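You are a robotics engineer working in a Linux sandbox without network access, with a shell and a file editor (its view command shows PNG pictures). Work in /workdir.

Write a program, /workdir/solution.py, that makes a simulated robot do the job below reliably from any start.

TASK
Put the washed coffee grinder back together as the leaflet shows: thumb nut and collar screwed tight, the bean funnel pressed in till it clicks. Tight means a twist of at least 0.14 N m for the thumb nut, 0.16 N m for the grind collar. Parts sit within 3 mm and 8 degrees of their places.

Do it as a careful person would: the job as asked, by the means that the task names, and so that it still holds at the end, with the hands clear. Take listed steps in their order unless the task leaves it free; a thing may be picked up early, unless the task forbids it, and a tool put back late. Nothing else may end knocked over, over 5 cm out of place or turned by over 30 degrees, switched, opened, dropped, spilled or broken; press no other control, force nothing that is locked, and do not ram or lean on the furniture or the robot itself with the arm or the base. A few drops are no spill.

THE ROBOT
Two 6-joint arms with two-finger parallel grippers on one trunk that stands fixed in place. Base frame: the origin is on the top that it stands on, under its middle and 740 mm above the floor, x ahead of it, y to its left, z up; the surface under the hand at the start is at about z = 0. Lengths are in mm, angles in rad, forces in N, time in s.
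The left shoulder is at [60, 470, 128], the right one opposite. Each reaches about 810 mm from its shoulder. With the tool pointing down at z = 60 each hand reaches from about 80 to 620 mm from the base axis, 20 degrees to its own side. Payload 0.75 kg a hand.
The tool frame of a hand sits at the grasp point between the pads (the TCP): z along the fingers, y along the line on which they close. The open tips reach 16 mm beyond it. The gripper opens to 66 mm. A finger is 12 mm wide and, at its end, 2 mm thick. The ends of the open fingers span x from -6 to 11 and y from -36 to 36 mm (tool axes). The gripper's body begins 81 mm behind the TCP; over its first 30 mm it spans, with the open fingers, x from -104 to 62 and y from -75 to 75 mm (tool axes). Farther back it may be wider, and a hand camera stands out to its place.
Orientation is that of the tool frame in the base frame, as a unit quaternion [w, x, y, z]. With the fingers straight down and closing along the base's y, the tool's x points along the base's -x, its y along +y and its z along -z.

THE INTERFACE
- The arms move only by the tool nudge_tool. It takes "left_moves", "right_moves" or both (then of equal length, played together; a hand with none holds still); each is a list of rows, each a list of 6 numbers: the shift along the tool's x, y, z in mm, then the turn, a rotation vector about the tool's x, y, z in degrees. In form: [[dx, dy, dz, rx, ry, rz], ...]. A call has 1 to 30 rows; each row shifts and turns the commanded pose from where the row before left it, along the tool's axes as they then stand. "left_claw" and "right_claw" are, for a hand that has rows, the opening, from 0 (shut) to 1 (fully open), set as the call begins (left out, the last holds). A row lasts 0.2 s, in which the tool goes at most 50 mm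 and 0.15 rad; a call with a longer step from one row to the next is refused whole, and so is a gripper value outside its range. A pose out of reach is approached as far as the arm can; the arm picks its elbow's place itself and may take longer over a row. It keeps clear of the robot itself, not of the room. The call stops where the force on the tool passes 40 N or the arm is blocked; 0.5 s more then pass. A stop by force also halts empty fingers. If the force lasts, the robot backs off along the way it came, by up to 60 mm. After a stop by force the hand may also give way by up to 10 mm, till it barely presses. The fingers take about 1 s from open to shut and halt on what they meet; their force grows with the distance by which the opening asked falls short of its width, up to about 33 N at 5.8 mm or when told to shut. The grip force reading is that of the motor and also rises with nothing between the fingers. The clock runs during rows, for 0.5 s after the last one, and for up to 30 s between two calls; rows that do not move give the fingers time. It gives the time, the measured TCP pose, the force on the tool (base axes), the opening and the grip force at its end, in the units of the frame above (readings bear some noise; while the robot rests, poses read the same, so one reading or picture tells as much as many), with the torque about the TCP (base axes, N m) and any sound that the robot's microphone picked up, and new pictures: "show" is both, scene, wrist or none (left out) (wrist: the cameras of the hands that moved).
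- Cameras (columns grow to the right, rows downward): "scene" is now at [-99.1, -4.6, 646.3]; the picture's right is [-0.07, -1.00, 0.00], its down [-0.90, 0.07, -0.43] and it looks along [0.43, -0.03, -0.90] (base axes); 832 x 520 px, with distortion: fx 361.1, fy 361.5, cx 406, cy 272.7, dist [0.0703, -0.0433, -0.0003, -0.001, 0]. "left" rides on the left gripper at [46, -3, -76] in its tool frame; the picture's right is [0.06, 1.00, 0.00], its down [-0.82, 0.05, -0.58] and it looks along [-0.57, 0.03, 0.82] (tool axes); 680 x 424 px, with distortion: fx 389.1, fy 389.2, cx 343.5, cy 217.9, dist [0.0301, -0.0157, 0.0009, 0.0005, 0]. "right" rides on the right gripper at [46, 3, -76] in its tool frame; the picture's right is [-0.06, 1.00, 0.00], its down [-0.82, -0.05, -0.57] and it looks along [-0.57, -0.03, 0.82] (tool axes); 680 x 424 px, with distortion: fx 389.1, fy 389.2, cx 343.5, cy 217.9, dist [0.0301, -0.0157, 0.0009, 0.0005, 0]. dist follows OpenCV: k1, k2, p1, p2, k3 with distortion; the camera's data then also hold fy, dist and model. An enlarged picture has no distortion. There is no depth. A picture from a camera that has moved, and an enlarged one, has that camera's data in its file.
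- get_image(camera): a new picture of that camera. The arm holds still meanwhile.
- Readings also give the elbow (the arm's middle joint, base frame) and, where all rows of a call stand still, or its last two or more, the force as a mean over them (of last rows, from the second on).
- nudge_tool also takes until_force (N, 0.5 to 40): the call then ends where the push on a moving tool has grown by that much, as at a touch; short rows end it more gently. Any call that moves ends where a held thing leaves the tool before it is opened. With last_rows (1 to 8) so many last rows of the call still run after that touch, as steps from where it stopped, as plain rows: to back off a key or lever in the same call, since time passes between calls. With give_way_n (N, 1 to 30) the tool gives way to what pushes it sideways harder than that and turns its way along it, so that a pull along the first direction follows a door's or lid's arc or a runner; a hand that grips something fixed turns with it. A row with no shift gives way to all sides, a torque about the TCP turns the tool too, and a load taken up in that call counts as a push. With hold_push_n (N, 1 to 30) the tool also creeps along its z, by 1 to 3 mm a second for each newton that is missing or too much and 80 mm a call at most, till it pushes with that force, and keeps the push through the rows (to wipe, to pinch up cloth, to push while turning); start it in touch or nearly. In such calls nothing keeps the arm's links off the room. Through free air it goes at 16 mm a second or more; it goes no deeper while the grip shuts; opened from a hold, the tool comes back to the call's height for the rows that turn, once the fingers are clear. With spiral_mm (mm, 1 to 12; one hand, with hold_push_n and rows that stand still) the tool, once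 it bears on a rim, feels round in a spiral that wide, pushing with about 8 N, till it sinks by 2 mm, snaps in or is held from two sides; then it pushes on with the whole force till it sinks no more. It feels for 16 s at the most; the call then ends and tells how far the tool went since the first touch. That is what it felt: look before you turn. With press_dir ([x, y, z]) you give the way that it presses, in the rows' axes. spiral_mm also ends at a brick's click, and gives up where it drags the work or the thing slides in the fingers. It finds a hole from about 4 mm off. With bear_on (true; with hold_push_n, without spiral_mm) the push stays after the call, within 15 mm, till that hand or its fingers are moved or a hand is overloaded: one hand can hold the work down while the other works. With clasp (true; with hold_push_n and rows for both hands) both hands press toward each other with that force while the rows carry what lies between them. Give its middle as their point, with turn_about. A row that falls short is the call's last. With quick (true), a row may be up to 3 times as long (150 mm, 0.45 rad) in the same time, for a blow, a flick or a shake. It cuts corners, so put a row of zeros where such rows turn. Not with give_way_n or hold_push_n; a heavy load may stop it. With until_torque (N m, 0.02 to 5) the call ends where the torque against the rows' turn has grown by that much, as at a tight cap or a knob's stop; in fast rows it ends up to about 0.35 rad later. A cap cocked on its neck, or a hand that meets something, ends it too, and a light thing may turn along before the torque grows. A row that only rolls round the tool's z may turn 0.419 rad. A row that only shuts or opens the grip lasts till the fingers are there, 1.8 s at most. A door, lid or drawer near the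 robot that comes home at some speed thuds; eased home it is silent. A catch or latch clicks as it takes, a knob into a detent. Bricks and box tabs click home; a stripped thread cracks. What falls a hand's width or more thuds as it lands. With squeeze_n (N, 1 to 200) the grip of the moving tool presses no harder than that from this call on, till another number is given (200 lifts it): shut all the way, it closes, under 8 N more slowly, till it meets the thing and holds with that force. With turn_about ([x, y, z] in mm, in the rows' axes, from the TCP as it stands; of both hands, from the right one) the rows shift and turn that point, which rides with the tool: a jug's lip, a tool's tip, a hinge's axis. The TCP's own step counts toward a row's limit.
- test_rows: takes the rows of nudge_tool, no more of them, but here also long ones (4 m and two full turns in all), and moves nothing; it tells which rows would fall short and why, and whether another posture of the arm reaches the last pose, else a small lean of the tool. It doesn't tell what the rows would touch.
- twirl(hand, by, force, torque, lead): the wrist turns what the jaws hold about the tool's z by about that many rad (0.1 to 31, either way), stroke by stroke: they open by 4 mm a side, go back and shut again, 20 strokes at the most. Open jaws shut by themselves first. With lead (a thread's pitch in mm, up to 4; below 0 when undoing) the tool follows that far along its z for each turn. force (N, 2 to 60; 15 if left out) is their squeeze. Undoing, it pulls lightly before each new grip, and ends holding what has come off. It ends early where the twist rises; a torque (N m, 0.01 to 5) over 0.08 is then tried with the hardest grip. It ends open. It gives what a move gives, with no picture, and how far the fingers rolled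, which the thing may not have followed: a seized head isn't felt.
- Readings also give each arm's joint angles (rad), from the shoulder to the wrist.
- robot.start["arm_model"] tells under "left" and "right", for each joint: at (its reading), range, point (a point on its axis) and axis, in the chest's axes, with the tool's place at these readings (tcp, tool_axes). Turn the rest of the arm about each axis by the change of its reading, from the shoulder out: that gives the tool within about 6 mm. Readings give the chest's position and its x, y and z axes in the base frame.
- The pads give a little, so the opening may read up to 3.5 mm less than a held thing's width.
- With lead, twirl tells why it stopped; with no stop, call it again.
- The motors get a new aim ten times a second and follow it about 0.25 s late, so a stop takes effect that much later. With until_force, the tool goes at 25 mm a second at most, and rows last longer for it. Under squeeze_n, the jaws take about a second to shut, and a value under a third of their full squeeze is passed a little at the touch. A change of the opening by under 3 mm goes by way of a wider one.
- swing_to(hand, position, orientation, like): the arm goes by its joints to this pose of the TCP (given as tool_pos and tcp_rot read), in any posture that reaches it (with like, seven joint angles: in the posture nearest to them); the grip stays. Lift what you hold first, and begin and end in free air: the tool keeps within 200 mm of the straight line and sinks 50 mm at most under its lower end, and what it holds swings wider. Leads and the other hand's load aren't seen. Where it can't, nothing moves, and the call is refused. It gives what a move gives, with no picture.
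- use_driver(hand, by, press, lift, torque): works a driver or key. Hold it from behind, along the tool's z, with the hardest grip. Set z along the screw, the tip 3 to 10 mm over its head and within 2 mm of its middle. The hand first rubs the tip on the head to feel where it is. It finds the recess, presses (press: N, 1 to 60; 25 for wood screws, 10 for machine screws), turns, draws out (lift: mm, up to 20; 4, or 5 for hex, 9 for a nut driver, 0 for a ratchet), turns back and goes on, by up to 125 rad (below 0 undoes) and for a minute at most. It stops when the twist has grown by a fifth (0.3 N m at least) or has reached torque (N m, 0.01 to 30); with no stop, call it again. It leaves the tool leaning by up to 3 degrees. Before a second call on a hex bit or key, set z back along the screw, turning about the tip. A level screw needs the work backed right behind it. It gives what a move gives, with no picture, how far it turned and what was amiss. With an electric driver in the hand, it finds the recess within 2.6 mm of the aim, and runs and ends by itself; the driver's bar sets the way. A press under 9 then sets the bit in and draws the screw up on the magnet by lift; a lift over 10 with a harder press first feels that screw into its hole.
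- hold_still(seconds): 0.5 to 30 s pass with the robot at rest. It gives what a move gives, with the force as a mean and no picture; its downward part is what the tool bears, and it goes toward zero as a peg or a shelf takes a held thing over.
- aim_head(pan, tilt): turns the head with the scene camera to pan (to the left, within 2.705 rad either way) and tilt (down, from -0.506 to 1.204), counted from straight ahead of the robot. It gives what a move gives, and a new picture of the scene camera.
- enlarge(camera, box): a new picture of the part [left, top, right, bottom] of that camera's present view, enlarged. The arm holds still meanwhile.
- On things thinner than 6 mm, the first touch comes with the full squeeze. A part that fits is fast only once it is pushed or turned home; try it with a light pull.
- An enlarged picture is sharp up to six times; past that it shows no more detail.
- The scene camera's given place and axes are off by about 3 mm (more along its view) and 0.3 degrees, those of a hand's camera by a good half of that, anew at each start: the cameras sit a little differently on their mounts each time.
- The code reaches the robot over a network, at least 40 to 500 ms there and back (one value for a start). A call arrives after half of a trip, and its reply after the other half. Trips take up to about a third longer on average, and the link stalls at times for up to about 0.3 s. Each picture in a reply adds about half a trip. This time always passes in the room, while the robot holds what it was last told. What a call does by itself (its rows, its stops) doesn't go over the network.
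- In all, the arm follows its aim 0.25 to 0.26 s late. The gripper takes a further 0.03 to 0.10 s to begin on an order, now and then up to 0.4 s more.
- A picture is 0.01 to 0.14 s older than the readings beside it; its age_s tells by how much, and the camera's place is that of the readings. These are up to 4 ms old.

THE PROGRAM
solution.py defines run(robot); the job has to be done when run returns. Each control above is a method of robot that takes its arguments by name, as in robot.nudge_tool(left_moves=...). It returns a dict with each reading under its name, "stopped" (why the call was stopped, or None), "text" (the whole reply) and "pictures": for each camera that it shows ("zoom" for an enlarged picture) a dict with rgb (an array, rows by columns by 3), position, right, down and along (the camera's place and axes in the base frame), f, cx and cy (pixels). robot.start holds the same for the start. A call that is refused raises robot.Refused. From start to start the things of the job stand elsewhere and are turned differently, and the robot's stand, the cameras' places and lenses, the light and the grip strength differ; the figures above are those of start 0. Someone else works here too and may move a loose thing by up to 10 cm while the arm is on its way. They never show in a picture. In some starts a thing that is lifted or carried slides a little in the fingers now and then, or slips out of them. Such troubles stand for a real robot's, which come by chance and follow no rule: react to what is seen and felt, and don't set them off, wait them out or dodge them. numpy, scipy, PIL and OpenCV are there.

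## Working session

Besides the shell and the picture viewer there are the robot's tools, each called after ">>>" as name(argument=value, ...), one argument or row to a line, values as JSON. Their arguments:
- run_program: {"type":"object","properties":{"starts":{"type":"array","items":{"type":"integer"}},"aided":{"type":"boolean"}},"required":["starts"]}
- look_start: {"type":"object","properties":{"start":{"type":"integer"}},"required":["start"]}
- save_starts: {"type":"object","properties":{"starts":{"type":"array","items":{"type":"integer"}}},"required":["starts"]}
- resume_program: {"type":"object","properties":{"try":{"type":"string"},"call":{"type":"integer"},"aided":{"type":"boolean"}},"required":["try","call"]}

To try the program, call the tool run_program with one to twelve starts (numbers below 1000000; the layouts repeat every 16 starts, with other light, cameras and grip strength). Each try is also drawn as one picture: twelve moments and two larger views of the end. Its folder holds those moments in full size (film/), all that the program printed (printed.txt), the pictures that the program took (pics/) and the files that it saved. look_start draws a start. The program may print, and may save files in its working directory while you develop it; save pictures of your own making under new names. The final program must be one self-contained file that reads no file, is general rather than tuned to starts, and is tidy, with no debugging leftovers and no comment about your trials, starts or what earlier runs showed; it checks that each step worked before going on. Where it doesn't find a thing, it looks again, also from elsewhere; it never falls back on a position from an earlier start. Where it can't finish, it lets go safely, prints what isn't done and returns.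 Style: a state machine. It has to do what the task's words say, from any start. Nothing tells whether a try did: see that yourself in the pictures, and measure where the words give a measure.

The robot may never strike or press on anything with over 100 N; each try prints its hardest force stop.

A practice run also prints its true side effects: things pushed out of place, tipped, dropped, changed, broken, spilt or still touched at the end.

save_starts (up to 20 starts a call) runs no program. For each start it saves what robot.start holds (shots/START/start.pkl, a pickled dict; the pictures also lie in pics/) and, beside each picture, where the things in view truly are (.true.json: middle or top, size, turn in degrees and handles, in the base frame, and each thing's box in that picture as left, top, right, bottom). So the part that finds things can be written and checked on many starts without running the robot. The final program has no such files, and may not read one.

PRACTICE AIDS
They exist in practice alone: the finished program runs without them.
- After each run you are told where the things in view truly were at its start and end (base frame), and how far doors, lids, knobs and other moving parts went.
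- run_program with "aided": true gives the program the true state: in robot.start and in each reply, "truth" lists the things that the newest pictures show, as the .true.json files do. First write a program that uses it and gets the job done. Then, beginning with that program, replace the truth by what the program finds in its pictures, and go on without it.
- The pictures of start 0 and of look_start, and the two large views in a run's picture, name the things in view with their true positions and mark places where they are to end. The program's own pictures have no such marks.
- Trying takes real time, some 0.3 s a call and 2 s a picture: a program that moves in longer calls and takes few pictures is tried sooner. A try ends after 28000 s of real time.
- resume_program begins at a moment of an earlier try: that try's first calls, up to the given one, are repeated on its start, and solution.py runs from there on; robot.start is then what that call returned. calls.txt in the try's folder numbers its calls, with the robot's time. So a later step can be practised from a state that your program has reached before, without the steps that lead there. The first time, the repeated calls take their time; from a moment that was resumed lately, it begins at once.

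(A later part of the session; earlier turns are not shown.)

```bash
cd /workdir && cat src/g_rig.py src/h_plan.py
```

```text
# ---------------------------------------------------------------- moving and looking

STILL = [0.0] * 6
HAND_BOXES = [((-32, 32), (-75, 75), (-104, -80)), ((-106, -58), (-23, 23), (-140, -90)),
              ((-62, 25), (-28, 28), (-215, -100)), ((34, 62), (-12, 12), (-102, -72))]
LEVEL = np.array([1, 1, 0.0]), np.array([0, 0, 1.0])


class Trouble(Exception):
    """A step did not go as planned."""


def rod(a, b, radius):
    """A square bar from a to b."""
    side = unit(np.cross(b - a, (0.01, 0.02, 1)))
    up = unit(np.cross(side, b - a))
    corners = np.array([side + up, side - up, -side - up, up - side]) * radius
    return Block(a + corners, b + corners, drawn=False)


class Rig:
    """The robot, and the belief about where its hands and the things truly are."""

    def __init__(self, robot):
        self.robot, self.reply = robot, robot.start
        self.arms = [Arm(side, robot.start) for side in ("left", "right")]
        self.belief = Belief()
        self.carrier = {}
        self.heard = ""
        self.head = View(robot.start["pictures"]["scene"]).pose
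        self.belief.put("scene", np.eye(4), spread([2.5, 2.5, 4], 0.35))
        for arm in self.arms:
            place = arm.jacobian(np.array([1, 0.2, 1.2, 0, 1.6, 0]))[:3] / 7
            self.belief.put(arm.side, np.zeros(6), inv(np.diag(OFFSET_SPREAD ** -2) + place.T @ place))
            self.belief.put((arm.side, "camera"), np.eye(4), spread(1.7, 0.2, shift(46, 0, -76)))

    def call(self, control, **arguments):
        reply = getattr(self.robot, control)(**arguments)
        if "left_tool_pos" in reply:
            self.reply = reply
            self.heard += "".join(str(v) + ";" for k, v in reply.items() if "sound" in k)
            for arm in self.arms:
                before = arm.joints
                arm.read(reply)
                self.belief.loosen(arm.side, np.diag(OFFSET_DRIFT ** 2) * norm(arm.joints - before))
        return reply

    # Poses in the room, as believed.

    def tool(self, arm, q=None):
        return arm.forward((arm.joints if q is None else q) + self.belief[arm.side])

    def joints_for(self, arm, tool):
        return arm.inverse(tool) - self.belief[arm.side]

    def where(self, thing):
        carrier = self.carrier[thing]
        if carrier is None:
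            return self.belief[thing]
        return (self.tool(carrier) if isinstance(carrier, Arm) else self.where(carrier)) @ self.belief[thing]

    def note(self, thing, at, cov, carrier=None):
        self.carrier[thing] = carrier
        self.belief.put(thing, at, cov)

    def hand_over(self, thing, carrier, cov):
        """From now on a thing moves with an arm, with another thing, or (None) not at all."""
        def measure():
            if carrier is None:
                return self.where(thing)
            return inv(self.tool(carrier) if isinstance(carrier, Arm) else self.where(carrier)) @ self.where(thing)

        self.belief.derive(thing, measure, cov)
        self.carrier[thing] = carrier

    def held(self, arm):
        return next((thing for thing, carrier in self.carrier.items() if carrier is arm), None)

    # Moving.

    def drive(self, arm, path, pace=45, free=True, **options):
        """Plays a path of joint angles; False if the robot stopped or fell short of it."""
        start = arm.joints
        rows = arm.rows(arm.lead(path), pace) + [STILL] * (2 if "show" in options else 1)
        while rows:
            now, rows = rows[:30], rows[30:]
            given = {k: v for k, v in options.items() if k != "show" or not rows}
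            reply = self.call("nudge_tool", **{arm.side + "_moves": now}, **given)
            if reply["stopped"] or any("out of reach" in key for key in reply):
                arm.aim, arm.slid = arm.joints, arm.joints + arm.sag
                return False
        if free:
            trust = np.clip(0.35 + 2 * np.abs(arm.joints - start).max(), 0, 0.8)
            arm.sag = arm.sag + trust * (arm.slid - arm.joints - arm.sag)
        return True

    def straight(self, arm, goal, start=None):
        """Joint angles along the straight line of the tool to a pose."""
        start = self.tool(arm) if start is None else start
        step = to_twist(inv(start) @ goal)
        count = int(max(norm(step[:3]) / 12, norm(step[3:]) / 0.1)) + 1
        shares = np.r_[min(0.5, 1.5 / (norm(step[:3]) + 1e-6)), np.arange(1, count + 1) / count]
        return [self.joints_for(arm, start @ from_twist(step * share)) for share in shares]

    def slide(self, arm, goal, pace=12, **options):
        return self.drive(arm, self.straight(arm, goal), pace, **options)

    def settle(self, arm, goal, point=(0, 0, 0), level=0.5, height=1.2, tries=5, pace=12):
        """Moves until a point of the tool is where the pose `goal` has it."""
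        for attempt in range(tries + 1):
            miss = apply(self.tool(arm), point) - apply(goal, point)
            turn = norm(to_twist(inv(goal) @ self.tool(arm))[3:])
            if norm(miss[:2]) < level and abs(miss[2]) < height and turn < 0.8 * DEG:
                break
            if attempt < tries and not self.slide(arm, goal, pace):
                raise Trouble("the arm was stopped")
        return norm(miss[:2])

    def set_gap(self, arm, gap, squeeze=200):
        self.call("nudge_tool", squeeze_n=squeeze, **{
            arm.side + "_moves": [STILL], arm.side + "_claw": float(np.clip(gap / FULL_GAP, 0, 1))})

    # Looking.

    def hand_view(self, arm):
        picture = self.call("nudge_tool", show="wrist", **{arm.side + "_moves": [STILL]})["pictures"][arm.side]
        view, q = View(picture), arm.joints
        local = inv(arm.forward(q)) @ view.pose
        view.camera = lambda: self.tool(arm, q) @ self.belief[arm.side, "camera"] @ local
        view.cover = lambda: Group((finger_cover(arm.gap), self.tool(arm, q)))
        self.belief.loosen(arm.side, np.eye(6) * 3e-4 ** 2)
        return view

    def scene_view(self, window=None):
        if window is None:
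            picture = self.call("get_image", camera="scene")["pictures"]["scene"]
        else:
            picture = self.call("enlarge", camera="scene", box=window)["pictures"]["zoom"]
        view, head = View(picture), self.head
        local = inv(head) @ view.pose
        view.camera = lambda: head @ self.belief["scene"] @ local
        view.cover = lambda: Group(*[self.arm_cover(arm) for arm in self.arms])
        return view

    def arm_cover(self, arm):
        elbow, tool = arm.links(arm.joints + self.belief[arm.side])
        hand = Group(finger_cover(arm.gap), *[box(*b, drawn=False) for b in HAND_BOXES])
        return Group((hand, tool), rod(arm.shoulder, elbow, 45),
                     rod(elbow, apply(tool, (0, 0, -HAND_LENGTH)), 40),
                     (Group(post(105, 0, 25), post(70, 0, 130)), shift(*arm.shoulder[:2], 0)))

    def prepare(self, view, without=()):
        """Puts a view where it is believed to be, with all that may hide things in it."""
        view.pose = view.camera()
        view.blockers = [view.cover()] + [Group((thing.shape, self.where(thing)))
                                          for thing in self.carrier if thing not in without]

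    def match(self, view, shape, place, least, slack=0.0, turns=(0,)):
        """Fits a shape near the pose that `place` gives, and learns from it if it is there."""
        def measure():
            return inv(view.camera()) @ place()

        cov = self.belief.scatter(measure) + spread(0.15, 0.1) + slack
        fit = search([view], shape, place(), cov, turns=turns)
        fit.good = fit.support >= least and fit.count >= 25 and fit.surprise < 45
        if fit.good:
            self.belief.learn(measure, inv(view.pose) @ fit.pose, cov, fit.cov)
        return fit

    def locate(self, view, thing, least=0.4):
        self.prepare(view, [thing])
        return self.match(view, thing.shape, lambda: self.where(thing), least)

    def check_camera(self, arm, view):
        """Learns from the empty fingers how the camera sits on the hand."""
        view.pose, view.blockers = view.camera(), []
        return self.match(view, make_fingers(arm.gap), lambda: self.tool(arm), 0.45)


# ---------------------------------------------------------------- choosing grips and ways

FINGERTIP = np.array([(-1.3, 0, 15.5), (8.6, 0, 15.5)])
FINGER = np.array([[(-1.3, 0, 15.5), (8.6, 0, 15.5), (8.6, 2, 15.5), (-1.3, 2, 15.5)],
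                   [(-15.3, 3.6, -25), (16.5, 4.3, -25), (16.7, 19.2, -25), (-15.3, 19.2, -25)],
                   [(-30, 5, -62), (30, 5, -62), (30, 29, -62), (-30, 29, -62)]])
PAD = (3.6, 0, 11)
LEANS = np.array([0, 8, 16, 24, 32, 40, 48, -10, -20, -30, -40]) * DEG
STROKE = 1.5
TURNS = np.arange(24) * PI / 12
POLE = Group(post(55, 0, 35), rod(np.zeros(3), np.array([-130.0, 0, 600]), 28))


def grid_points(xs, ys, zs, pitch=22):
    axes = [np.linspace(a, b, int((b - a) / pitch) + 2) for a, b in (xs, ys, zs)]
    return np.stack(np.meshgrid(*axes), -1).reshape(-1, 3)


HAND_POINTS = np.vstack([grid_points(*b, pitch) for b, pitch in zip(HAND_BOXES, (22, 26, 45, 30))])


def hand_points(gap, above=15.5):
    """Points all over a hand with its fingers `gap` apart, from `above` on its z upward."""
    finger = np.vstack([np.linspace(a, b, 5).reshape(-1, 3) for a, b in zip(FINGER, FINGER[1:])])
    finger = finger[finger[:, 2] <= above] + (0, gap / 2, 0)
    return np.vstack([HAND_POINTS, finger, finger * (1, -1, 1)])


def part_points(part):
    rim = part.radius * np.c_[np.cos(TURNS[::2]), np.sin(TURNS[::2]), np.zeros(12)]
    return np.vstack([rim, rim + (0, 0, part.height), rim / 2])


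class Grip:
    """The tool's pose in a part's frame; it leans about the line on which the fingers close."""

    def __init__(self, part, hold, turn, lean):
        self.width, self.tips, side = hold[:3]
        self.lean, self.kind = lean, (hold, lean)
        self.opening = min(FULL_GAP, self.width + 2 * part.spare)
        self.rise = part.height - self.tips + 10
        tool = downward(turn, lean)
        spot = apply(rot_z(turn), (0, side, 0)) - apply(tool, PAD)
        self.pose = shift(spot[0], spot[1], self.tips - apply(tool, FINGERTIP)[:, 2].min()) @ tool
        self.cost = 2.5 * lean ** 2 + 0.5 * (lean < 0)


def all_grips(part):
    return [Grip(part, hold, turn, lean) for hold in part.holds for lean in LEANS
            for turn in (hold[3:] or TURNS)]


def raised(at, by):
    return shift(0, 0, by) @ at


class Room:
    """What an arm has to keep clear of."""

    def __init__(self, rig, arm, without=()):
        self.rig, self.arm = rig, arm
        self.solids = [(thing.hull, inv(rig.where(thing)), thing.radius)
                       for thing, carrier in rig.carrier.items()
                       if thing not in without and not isinstance(carrier, Arm)]
        base = Group(post(105, 0, 25), post(75, 0, 150))
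        self.solids += [(POLE, np.eye(4), 170), (base, shift(*-arm.shoulder[:2], 0), 110)]
        self.wall = max(620, *[rig.where(t)[0, 3] + min(t.radius, 100) + 20 for t in rig.carrier])

    def clearance(self, tools, points, floor=0.0):
        """The least distance of points that ride on the tool, over some of its poses."""
        points = np.vstack([apply(tool, points) for tool in tools])
        least = min(60.0, self.wall - points[:, 0].max(), points[:, 2].min() - floor)
        for hull, back, radius in self.solids:
            local = apply(back, points)
            local = local[np.hypot(local[:, 0], local[:, 1]) < radius + least]
            if len(local):
                least = min(least, hull.distance(local).min())
        return least

    def strain(self, tools):
        """How awkward the worst of some tool poses is for the arm; infinite out of reach."""
        worst = 0.0
        for tool in tools:
            q = self.rig.joints_for(self.arm, tool)
            wrist = apply(tool, (0, 0, -HAND_LENGTH)) - self.arm.shoulder
            if not in_range(q) or norm(wrist[:2]) < 140:
                return np.inf
            edge = np.minimum(q - JOINT_LOW, JOINT_HIGH - q).clip(None, 0.3) / 0.3
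            worst = max(worst, 0.5 * q[3] ** 2 + 0.04 * q[5] ** 2 + ((1 - edge) ** 2).sum())
        return worst

    def cost(self, tools, points, wanted=25):
        strain = self.strain(tools)
        if strain == np.inf:
            return strain
        room = self.clearance(tools, points, floor=-wanted)
        return strain + 3 * max(0, 1 - room / wanted) ** 2 if room > 3 else np.inf

    def way_to(self, goal, points):
        """Joint angles to pass on the way to `goal`, well clear of everything; None if none."""
        rig, arm, start = self.rig, self.arm, self.arm.joints

        def clear(a, b):
            count = int(np.abs(b - a) @ [500, 500, 400, 250, 250, 100] / 22) + 2
            return self.clearance([rig.tool(arm, q) for q in np.linspace(a, b, count)], points)

        ends = [min(30, clear(q, q) - 2) for q in (start, goal)]
        if clear(start, goal) >= min(ends):
            return [goal]
        rng, best = np.random.default_rng(0), (-np.inf, None)
        for attempt in range(120):
            bold = 0.15 + attempt / 150
            vias = [start + share * (goal - start) + bold * rng.normal([0, -0.7, 0.1, 0, 0.2, 0],
                                                                       [0.3, 0.5, 0.7, 0, 0.5, 0])
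                    for share in sorted(rng.uniform([0, 0.5], [0.5, 1]))]
            if not all(in_range(q) and self.strain([rig.tool(arm, q)]) < np.inf for q in vias):
                continue
            room = np.inf
            for a, b, need in zip([start, *vias], [*vias, goal], (ends[0], 30, ends[1])):
                room = min(room, clear(a, b) - need)
                if room < best[0]:
                    break
            if room > best[0]:
                best = room, [*vias, goal]
            if room >= 0:
                break
        return best[1] if best[0] > -min(12, min(ends) / 2) else None


def take_cost(room, grip, at):
    return room.cost([at @ grip.pose, raised(at @ grip.pose, grip.rise)], hand_points(grip.opening))


def take_options(rig, part, at):
    """Ways to take a part that stands at a pose, cheapest first: (cost, arm, grip)."""
    rooms, grips = [Room(rig, arm, [part]) for arm in rig.arms], all_grips(part)
    options = [(take_cost(room, grip, at) + grip.cost, room.arm, grip) for room in rooms for grip in grips]
    return cheapest(options)


def cheapest(options):
    return sorted((option for option in options if option[0] < np.inf), key=lambda option: option[0])


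def seat_options(room, part, grip_pose, width):
    """Ways to hold a part over its seat, cheapest first: (cost, the part's turn)."""
    body, options = room.rig.where(BODY), []
    points = hand_points(min(FULL_GAP, width + 8), above=-20)
    for turn in np.arange(0, 2 * PI - 0.01, part.period) if part.period else TURNS:
        seats = [part.seat_at(z, turn) for z in (part.release, part.approach)]
        if part.torque:
            seats += [part.seat_at(part.entry, turn - back) for back in (STROKE / 2, STROKE)]
        options.append((room.cost([body @ seat @ grip_pose for seat in seats], points, wanted=15), turn))
    return cheapest(options)


def rest_options(room, grip, spot):
    """Ways to hold a part on a spot of the table, cheapest first: (cost, the part's pose)."""
    facing = room.arm.heading(spot[:3, 3]) - np.arctan2(-grip.pose[0, 1], grip.pose[1, 1])
    poses = [spot @ rot_z(facing + turn) for turn in np.arange(-3, 4) * PI / 6]
    return cheapest((take_cost(room, grip, at), at) for at in poses)


class Planner:
    """Chooses how one part gets to its seat: at once, or by way of a handier spot."""

    def __init__(self, rig, part):
        self.rig, self.part = rig, part
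        self.rooms = {arm: Room(rig, arm, [part]) for arm in rig.arms}
        self.seatings = {}

    def seat_cost(self, arm, grip):
        key = arm, grip.kind, self.part.period and round(yaw_of(grip.pose @ rot_x(PI)) % self.part.period, 2)
        if key not in self.seatings:
            options = seat_options(self.rooms[arm], self.part, grip.pose, grip.width)
            self.seatings[key] = options[0][0] if options else np.inf
        return self.seatings[key]

    def direct(self, at):
        return cheapest((cost + self.seat_cost(arm, grip), arm, grip, None)
                        for cost, arm, grip in take_options(self.rig, self.part, at))

    def free_spots(self):
        room, points = self.rooms[self.rig.arms[0]], part_points(self.part)
        spots = [shift(x, y, 0) for x in range(110, 480, 40) for y in range(-280, 281, 40)]
        return [spot for spot in spots if room.clearance([spot], points, floor=-60) > 32]

    def relays(self, at):
        takes = {}
        for take in take_options(self.rig, self.part, at):
            takes.setdefault((take[1], take[2].kind), take)
        _, placer, last = cheapest((self.seat_cost(arm, grip) + grip.cost, arm, grip)
                                   for arm in self.rig.arms for grip in all_grips(self.part))[0]
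        legs, keyed = [], self.part.period == 2 * PI
        for spot in self.free_spots():
            for second, _ in rest_options(self.rooms[placer], last, spot)[:1]:
                firsts = ([(cost + more, arm, grip, rest)
                           for more, rest in rest_options(self.rooms[arm], grip, spot)[:7 if keyed else 1]]
                          for cost, arm, grip in takes.values())
                legs += [(leg[0] + second, leg) for leg in next(filter(None, firsts), [])]
        return cheapest((then[0] + first / 2, arm, grip, rest)
                        for _, (first, arm, grip, rest) in cheapest(legs)[:40 if keyed else 6]
                        for then in self.direct(rest)[:1])

    def options(self, relay_cost):
        """All the ways, cheapest first: (cost, arm, grip, resting pose or None)."""
        at = self.rig.where(self.part)
        options = self.direct(at)
        if not options or options[0][0] > relay_cost:
            options += [(cost + relay_cost, *rest) for cost, *rest in self.relays(at)]
        return cheapest(options)
```

```bash
cd /workdir && cat src/j_job.py work/dev.py work/x3.py work/vis.py work/mont.py work/dat.py
```

```text
# ---------------------------------------------------------------- the job

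def standing(sideways, turn=0.0):
    """Covariance of the pose of something that stands flat."""
    return spread([sideways, sideways, 0.1], np.array([0.05, 0.05, turn + 0.01]))


class Job:
    """The state machine: every state is a method that returns the next one."""

    def __init__(self, robot):
        self.rig = Rig(robot)
        self.todo = list(PARTS)
        self.arm = self.grip = self.rest = None
        self.turn = 0.0

    @property
    def part(self):
        return self.todo[0]

    def run(self):
        state = self.survey
        while state:
            state = state()

    # Ways through the room.

    def within_reach(self, arm, tool):
        """The pose drawn toward the shoulder as far as the arm needs it to be."""
        inward = unit((arm.shoulder - tool[:3, 3]) * (1, 1, 0))
        for step in range(0, 200, 10):
            pulled = shift(*(inward * step)) @ tool
            if in_range(self.rig.joints_for(arm, pulled)):
                return pulled
        raise Trouble("a pose is out of reach")

    def travel(self, arm, tool):
        rig, load = self.rig, self.rig.held(arm)
        points = hand_points(arm.gap)
        if load:
            points = np.vstack([points, apply(rig.belief[load], part_points(load))])
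        way = Room(rig, arm).way_to(rig.joints_for(arm, tool), points)
        if way is None:
            raise Trouble("there is no clear way")
        if not rig.drive(arm, way):
            raise Trouble("the arm was stopped on its way")

    def park(self, arm):
        tool = shift(*arm.shoulder[:2], 0) @ shift(200, -50 * arm.sign, 300) @ downward(-0.2 * arm.sign)
        if norm(self.rig.tool(arm)[:3, 3] - tool[:3, 3]) > 40:
            self.travel(arm, tool)

    def use(self, arm):
        for other in self.rig.arms:
            if other is not arm:
                self.park(other)
        self.arm = arm

    # States.

    def calibrate(self):
        """Each hand looks at its fingers and at the grinder, to learn where it truly is."""
        rig = self.rig
        for arm in rig.arms:
            self.use(arm)
            shaft = apply(rig.where(BODY), (SHAFT_X, 0, 260))
            for swing, back in ((0.0, 130), (0.7 * arm.sign, 100)):
                facing = arm.heading(shaft) - swing
                self.travel(arm, self.within_reach(arm, shift(*shaft) @ rot_z(facing) @ shift(-back, 0, 0)
                                                   @ downward(0)))
                view = rig.hand_view(arm)
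                rig.check_camera(arm, view)
                if not rig.locate(view, BODY).good:
                    raise Trouble("the grinder is not where it was seen")
                rig.set_gap(arm, 36)
        return self.choose

    def choose(self):
        if not self.todo:
            return self.finish
        options = Planner(self.rig, self.part).options(1.2)
        if not options:
            raise Trouble("no hand can take the " + self.part.name)
        _, arm, self.grip, self.rest = options[0]
        self.use(arm)
        return self.approach

    def grasp_pose(self, rise=0.0):
        return raised(self.rig.where(self.part) @ self.grip.pose, rise)

    def approach(self):
        rig, arm, part, grip = self.rig, self.arm, self.part, self.grip
        rig.set_gap(arm, grip.opening)
        self.travel(arm, self.within_reach(arm, self.grasp_pose(105 - grip.tips)))
        view = rig.hand_view(arm)
        rig.check_camera(arm, view)
        if not rig.locate(view, part).good:
            raise Trouble("the " + part.name + " is not where it was seen")
        return self.take

    def take(self):
        rig, arm, part, grip = self.rig, self.arm, self.part, self.grip
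        self.travel(arm, self.grasp_pose(grip.rise))
        if not rig.locate(rig.hand_view(arm), part).good:
            raise Trouble("the " + part.name + " is not where it was seen")
        spot = inv(grip.pose)[:3, 3]
        rig.settle(arm, self.grasp_pose(grip.rise - 3), PAD, level=1.2, height=3)
        rig.settle(arm, self.grasp_pose(), PAD, level=1.2, height=0.9)
        rig.set_gap(arm, 0, part.squeeze)
        if not -4.5 < arm.gap - grip.width < 2.5:
            raise Trouble("the fingers did not close on the " + part.name)
        rig.hand_over(part, arm, spread([1, 0.7, 0.7], [1, 1.5, 2 if part.period else 0.01], grip.pose))
        rig.belief.values[part] = shift(0, spot[1] - rig.belief[part][1, 3], 0) @ rig.belief[part]
        rig.slide(arm, self.within_reach(arm, raised(rig.tool(arm), 30)), pace=15)
        if not rig.locate(rig.hand_view(arm), part).good:
            raise Trouble("the " + part.name + " is not in the hand")
        return self.carry if self.rest is None else self.set_down

    def set_down(self):
        rig, arm, part = self.rig, self.arm, self.part
        self.travel(arm, self.within_reach(arm, raised(self.rest @ inv(rig.belief[part]), 30)))
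        self.look_in_hand()
        rig.settle(arm, raised(self.rest @ inv(rig.belief[part]), 5), level=3, height=2)
        rig.slide(arm, raised(self.rest @ inv(rig.belief[part]), -1.5), pace=4, free=False)
        rig.set_gap(arm, self.grip.opening)
        at = rig.where(part)
        rig.note(part, shift(at[0, 3], at[1, 3], 0) @ rot_z(yaw_of(at)), standing(2, 3 if part.period else 0))
        rig.slide(arm, self.within_reach(arm, raised(rig.tool(arm), self.grip.rise + 15)))
        if not rig.locate(rig.hand_view(arm), part).good:
            raise Trouble("the " + part.name + " does not stand where it was put")
        return self.choose

    def look_in_hand(self):
        rig, arm, part = self.rig, self.arm, self.part
        rig.belief.loosen(part, spread(0.3, [0.4, 0.4, 0.4 if part.period else 0]))
        view = rig.hand_view(arm)
        if not rig.locate(view, part).good:
            raise Trouble("the " + part.name + " is not in the hand")
        return view

    def seat_pose(self, height, more_turn=0.0):
        """The tool's pose that has the held part over its seat at a height."""
        rig, part = self.rig, self.part
        return rig.where(BODY) @ part.seat_at(height, self.turn + more_turn) @ inv(rig.belief[part])

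    def offset(self):
        """Where the part is from its seat: x, y, and its height in the grinder's frame."""
        at = inv(self.rig.where(BODY)) @ self.rig.where(self.part)
        return at[:3, 3] - self.part.seat[:3, 3] * (1, 1, 0)

    def carry(self):
        rig, arm, part = self.rig, self.arm, self.part
        options = seat_options(Room(rig, arm, [part]), part, inv(rig.belief[part]), self.grip.width)
        if not options:
            raise Trouble("the " + part.name + " cannot be put in as it is held")
        self.turn = options[0][1]
        self.travel(arm, self.seat_pose(part.approach))
        return self.align

    def sight(self):
        view = self.look_in_hand()
        if not self.rig.locate(view, BODY, 0.3).good:
            raise Trouble("the grinder is not where it was seen")

    def align(self):
        rig, arm, part = self.rig, self.arm, self.part
        self.sight()
        foot = rig.belief[part][:3, 3]
        rig.settle(arm, self.seat_pose(max(part.entry + 5, part.approach - 15)), foot, level=1, height=2)
        rig.settle(arm, self.seat_pose(part.entry + 5), foot, level=1, height=2, pace=6)
        self.sight()
        rig.settle(arm, self.seat_pose(part.entry + 2.5), rig.belief[part][:3, 3], level=0.45, tries=8)
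        return self.insert

    def insert(self):
        rig, arm, part = self.rig, self.arm, self.part
        height = self.offset()[2]
        while height > part.release + 1:
            goal = max(part.release - 0.5, height - 6)
            rig.slide(arm, self.seat_pose(goal), pace=3, free=False)
            if self.offset()[2] > goal + 2:
                rig.slide(arm, self.seat_pose(goal - 3), pace=3, free=False)
            if self.offset()[2] > goal + 2:
                return self.blocked
            height = self.offset()[2]
        return self.screw if part.torque else self.let_go

    def let_go(self):
        rig, arm, part = self.rig, self.arm, self.part
        rig.set_gap(arm, self.grip.width + 7)
        top = inv(rig.where(BODY)) @ rig.where(part)
        rig.note(part, part.seat @ rot_z(self.turn), spread([0.6, 0.6, 3], [2, 2, 3 if part.period else 0]), BODY)
        rig.slide(arm, self.within_reach(arm, raised(rig.tool(arm), self.grip.rise + 5)), pace=8)
        return self.check

    def check(self):
        rig, arm, part = self.rig, self.arm, self.part
        view = rig.hand_view(arm)
        rig.locate(view, BODY, 0.3)
        rig.locate(view, part, 0.3)
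        self.todo.pop(0)
        return self.choose

    def finish(self):
        for arm in self.rig.arms:
            self.park(arm)


def run(robot):
    Job(robot).run()


# ================= DEV HARNESS =================
import pickle, traceback, functools
np.set_printoptions(precision=2,suppress=True,linewidth=200)
def tw(T):
    v=to_twist(T);return np.r_[v[:3],v[3:]/DEG]
def truth_pose(t):
    return shift(t['centre'][0],t['centre'][1],t['foot_top_z'][0])@rot_z((t['yaw']+90*(t['name'] in('leaflet','grinder body')))*DEG)
class Spy:
    def __init__(s,robot):
        s.robot=robot;s.start=robot.start;s.Refused=robot.Refused;s.log=[];s.truth={};s.n=0;s.t=0;s.keep('start',{},s.start)
    def keep(s,name,k,r):
        s.seen=[t['name'] for t in r.get('truth',[])]
        for t in r.get('truth',[]): s.truth[t['name']]=t
        s.t=r.get('time',s.t)
        e={a:b for a,b in r.items() if a not in('pictures','text')}
        e['pictures']={c:{a:(b if a!='rgb' else int(np.asarray(b).sum())) for a,b in p.items()} for c,p in r.get('pictures',{}).items()}
        s.log.append((name,k,e))
        odd={a:b for a,b in r.items() if not a.startswith(('left_','right_','chest','head')) and 'allow a turn' not in a and a not in('pictures','text','time','truth','arm_model') and (a!='stopped' or b)}
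        if odd: print('   #%d %s !!'%(s.n,name),odd)
    def __getattr__(s,name):
        def f(**k):
            s.n+=1
            try: r=getattr(s.robot,name)(**k)
            except s.Refused as e: s.log.append((name,k,str(e)));print('   #%d REFUSED'%s.n,e);raise
            s.keep(name,k,r);return r
        return f
SPY=None
def say(*a): print('#%d %.0fs'%(SPY.n,SPY.t),*a)
_match=Rig.match
def match(s,view,shape,place,least,*a,**k):
    before=inv(view.camera())@place()
    fit=_match(s,view,shape,place,least,*a,**k)
    name=next((t.name for t in s.carrier if t.shape is shape),'fingers')
    say('   fit',name,'OK' if fit.good else 'BAD','%.2f n%d s%.0f'%(fit.support,fit.count,fit.surprise),tw(inv(before)@inv(view.pose)@fit.pose))
    if 'ON_FIT' in globals(): ON_FIT(s,view,shape,fit,name,before)
    return fit
Rig.match=match
def traced(cls,name,after):
    f=getattr(cls,name)
    @functools.wraps(f)
    def g(s,*a,**k):
        r=f(s,*a,**k);after(s,r,*a,**k);return r
    setattr(cls,name,g)
traced(Rig,'set_gap',lambda s,r,arm,gap,*a,**k:say('   gap',round(gap,1),'->',arm.gap,s.reply[arm.side+'_gripper_force']))
JOB=None
def after_slide(s,r,arm,goal,pace=12,**k):
    j=JOB
    if k.get('free',True): return
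    say('   push',j.offset() if s.held(arm) else '','miss',s.tool(arm)[:3,3]-goal[:3,3],'F',s.reply[arm.side+'_ft_force'],'gap',arm.gap)
traced(Rig,'slide',after_slide)
def tell(j,part):
    t=SPY.truth.get(part.name);b=SPY.truth.get('grinder body')
    if t and b and part.name in SPY.seen: say('   TRUTH',part.name,np.array(t['centre'][:2])-b['centre'][:2]-part.seat[:2,3],t['foot_top_z'],'yaw',t['yaw'],'tilt',t['tilt'])
def survey_truth(j):
    rig=j.rig
    rig.scene_view()
    def take():
        for th in [BODY,LEAFLET]+PARTS:
            if th.name not in SPY.truth: continue
            P=truth_pose(SPY.truth[th.name])
            if th in PARTS and P[2,3]>8:
                rig.note(th,inv(rig.where(BODY))@P,spread(.6,[1,1,.1]),BODY)
                if th in j.todo: j.todo.remove(th)
            else: rig.note(th,P,standing(2,2 if th in(BODY,LEAFLET) or th.period else 0))
    take()
    for arm in rig.arms: j.park(arm)
    rig.call('aim_head',pan=0.,tilt=.97);rig.head=View(rig.reply['pictures']['scene']).pose
    take()
    j.todo=[p for p in j.todo if p in rig.carrier and p.name.split()[-1] not in SKIP and p.name not in SKIP]
    return j.calibrate
SKIP=[]
def job_run(j):
    state=j.survey
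    while state:
        if state.__name__=='approach': say('=====',j.part.name,j.arm.side,'lean',round(j.grip.lean/DEG),'rest',None if j.rest is None else j.rest[:2,3])
        else: say('--',state.__name__)
        part=j.todo[0] if j.todo else None
        name=state.__name__
        state=state()
        if name=='calibrate':
            for a in j.rig.arms: say(a.side,'dq',j.rig.belief[a.side]*1e3,'cam',tw(j.rig.belief[a.side,'camera']))
        if name=='align': say('   aligned',j.offset())
        if name=='check': say('   seated',j.rig.belief[part][:3,3]-part.seat[:3,3]*(1,1,0),'tilt %.1f'%(tilt_of(j.rig.belief[part])/DEG));tell(j,part)
def run(robot):
    global SPY,JOB
    SPY=Spy(robot);JOB=Job(SPY)
    try: job_run(JOB)
    except Exception: print(traceback.format_exc()[-1500:])
    if not hasattr(robot,'replay'): pickle.dump(SPY.log,open('log.pkl','wb'))
Job.survey=survey_truth
def blocked(j):
    say('BLOCKED',j.offset());j.sight();tell(j,j.part);say('now',j.offset())
    return j.screw if j.part.torque else j.let_go
Job.blocked=blocked
def screw(j):
    rig,arm,part=j.rig,j.arm,j.part
    j.sight();tell(j,part);say('before twirl',j.offset())
    for k in range(8):
        r=rig.call('twirl',hand=arm.side,by=3.,force=20,torque=part.torque*1.3,lead=1.5)
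        say(r['text'][-400:].replace('\n',' | '))
        view=rig.hand_view(arm);tell(j,part);say(j.offset(),arm.joints,arm.gap)
        if 'twist' in r['text']: break
    arm.aim,arm.slid=arm.joints,arm.joints+arm.sag
    return j.let_go
Job.screw=screw
import sys,glob
sys.path.insert(0,'/workdir/work')
from dat import *
_src=''.join(open(f).read() for f in sorted(glob.glob('/workdir/src/[a-z]_*.py')))
exec(compile(_src,'src','exec'))
np.set_printoptions(precision=2,suppress=True,linewidth=200)
def overlay(view,items,scale=1,gap=7,txt=None):
    im=np.ascontiguousarray(view.rgb[:,:,::-1])
    im=(255*(im/255.)**0.65).astype(np.uint8)
    if scale!=1: im=cv2.resize(im,None,fx=scale,fy=scale,interpolation=cv2.INTER_CUBIC)
    for k,(shape,at) in enumerate(items):
        e=visible_edges(view,shape,at,gap=gap,most=3000)
        if not len(e): continue
        px,_=drawn(view,e,at)
        for p in (px+0.5)*scale-0.5: cv2.circle(im,(int(p[0]*16),int(p[1]*16)),16,[(0,0,255),(255,0,0),(255,0,255),(0,255,255)][k%4],-1,cv2.LINE_AA,4)
    if txt: cv2.putText(im,txt,(5,22),0,.7,(0,255,255),2)
    return im
def tw(T):
    v=to_twist(T);return np.r_[v[:3],v[3:]/DEG]
def truth_pose(t): return shift(t['centre'][0],t['centre'][1],t['foot_top_z'][0])@rot_z(t['yaw']*DEG)
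import sys,cv2,numpy as np
def mont(files,cols,out,scale=1.0):
    ims=[cv2.imread(f) if isinstance(f,str) else f for f in files]
    h=max(i.shape[0] for i in ims); w=max(i.shape[1] for i in ims)
    rows=(len(ims)+cols-1)//cols
    M=np.zeros((rows*h,cols*w,3),np.uint8)
    for k,i in enumerate(ims):
        M[(k//cols)*h:(k//cols)*h+i.shape[0],(k%cols)*w:(k%cols)*w+i.shape[1]]=i
    if scale!=1: M=cv2.resize(M,None,fx=scale,fy=scale,interpolation=cv2.INTER_AREA if scale<1 else cv2.INTER_CUBIC)
    cv2.imwrite(out,M)
if __name__=='__main__':
    mont(sys.argv[4:],int(sys.argv[2]),sys.argv[1],float(sys.argv[3]))
import pickle,cv2,numpy as np,sys
sys.path.insert(0,'/workdir/work')
from mont import mont
def load(run):
    import glob
    d=glob.glob(f'/workdir/runs/{run}*')[0]
    L=pickle.load(open(d+'/log.pkl','rb'))
    for i,e in enumerate(L):
        e['i']=i
        for c,p in e['pics'].items(): p['rgb']=cv2.imdecode(p['rgb'],1)
    return L
def bgr(p): return np.ascontiguousarray(p['rgb'][:,:,::-1])
```

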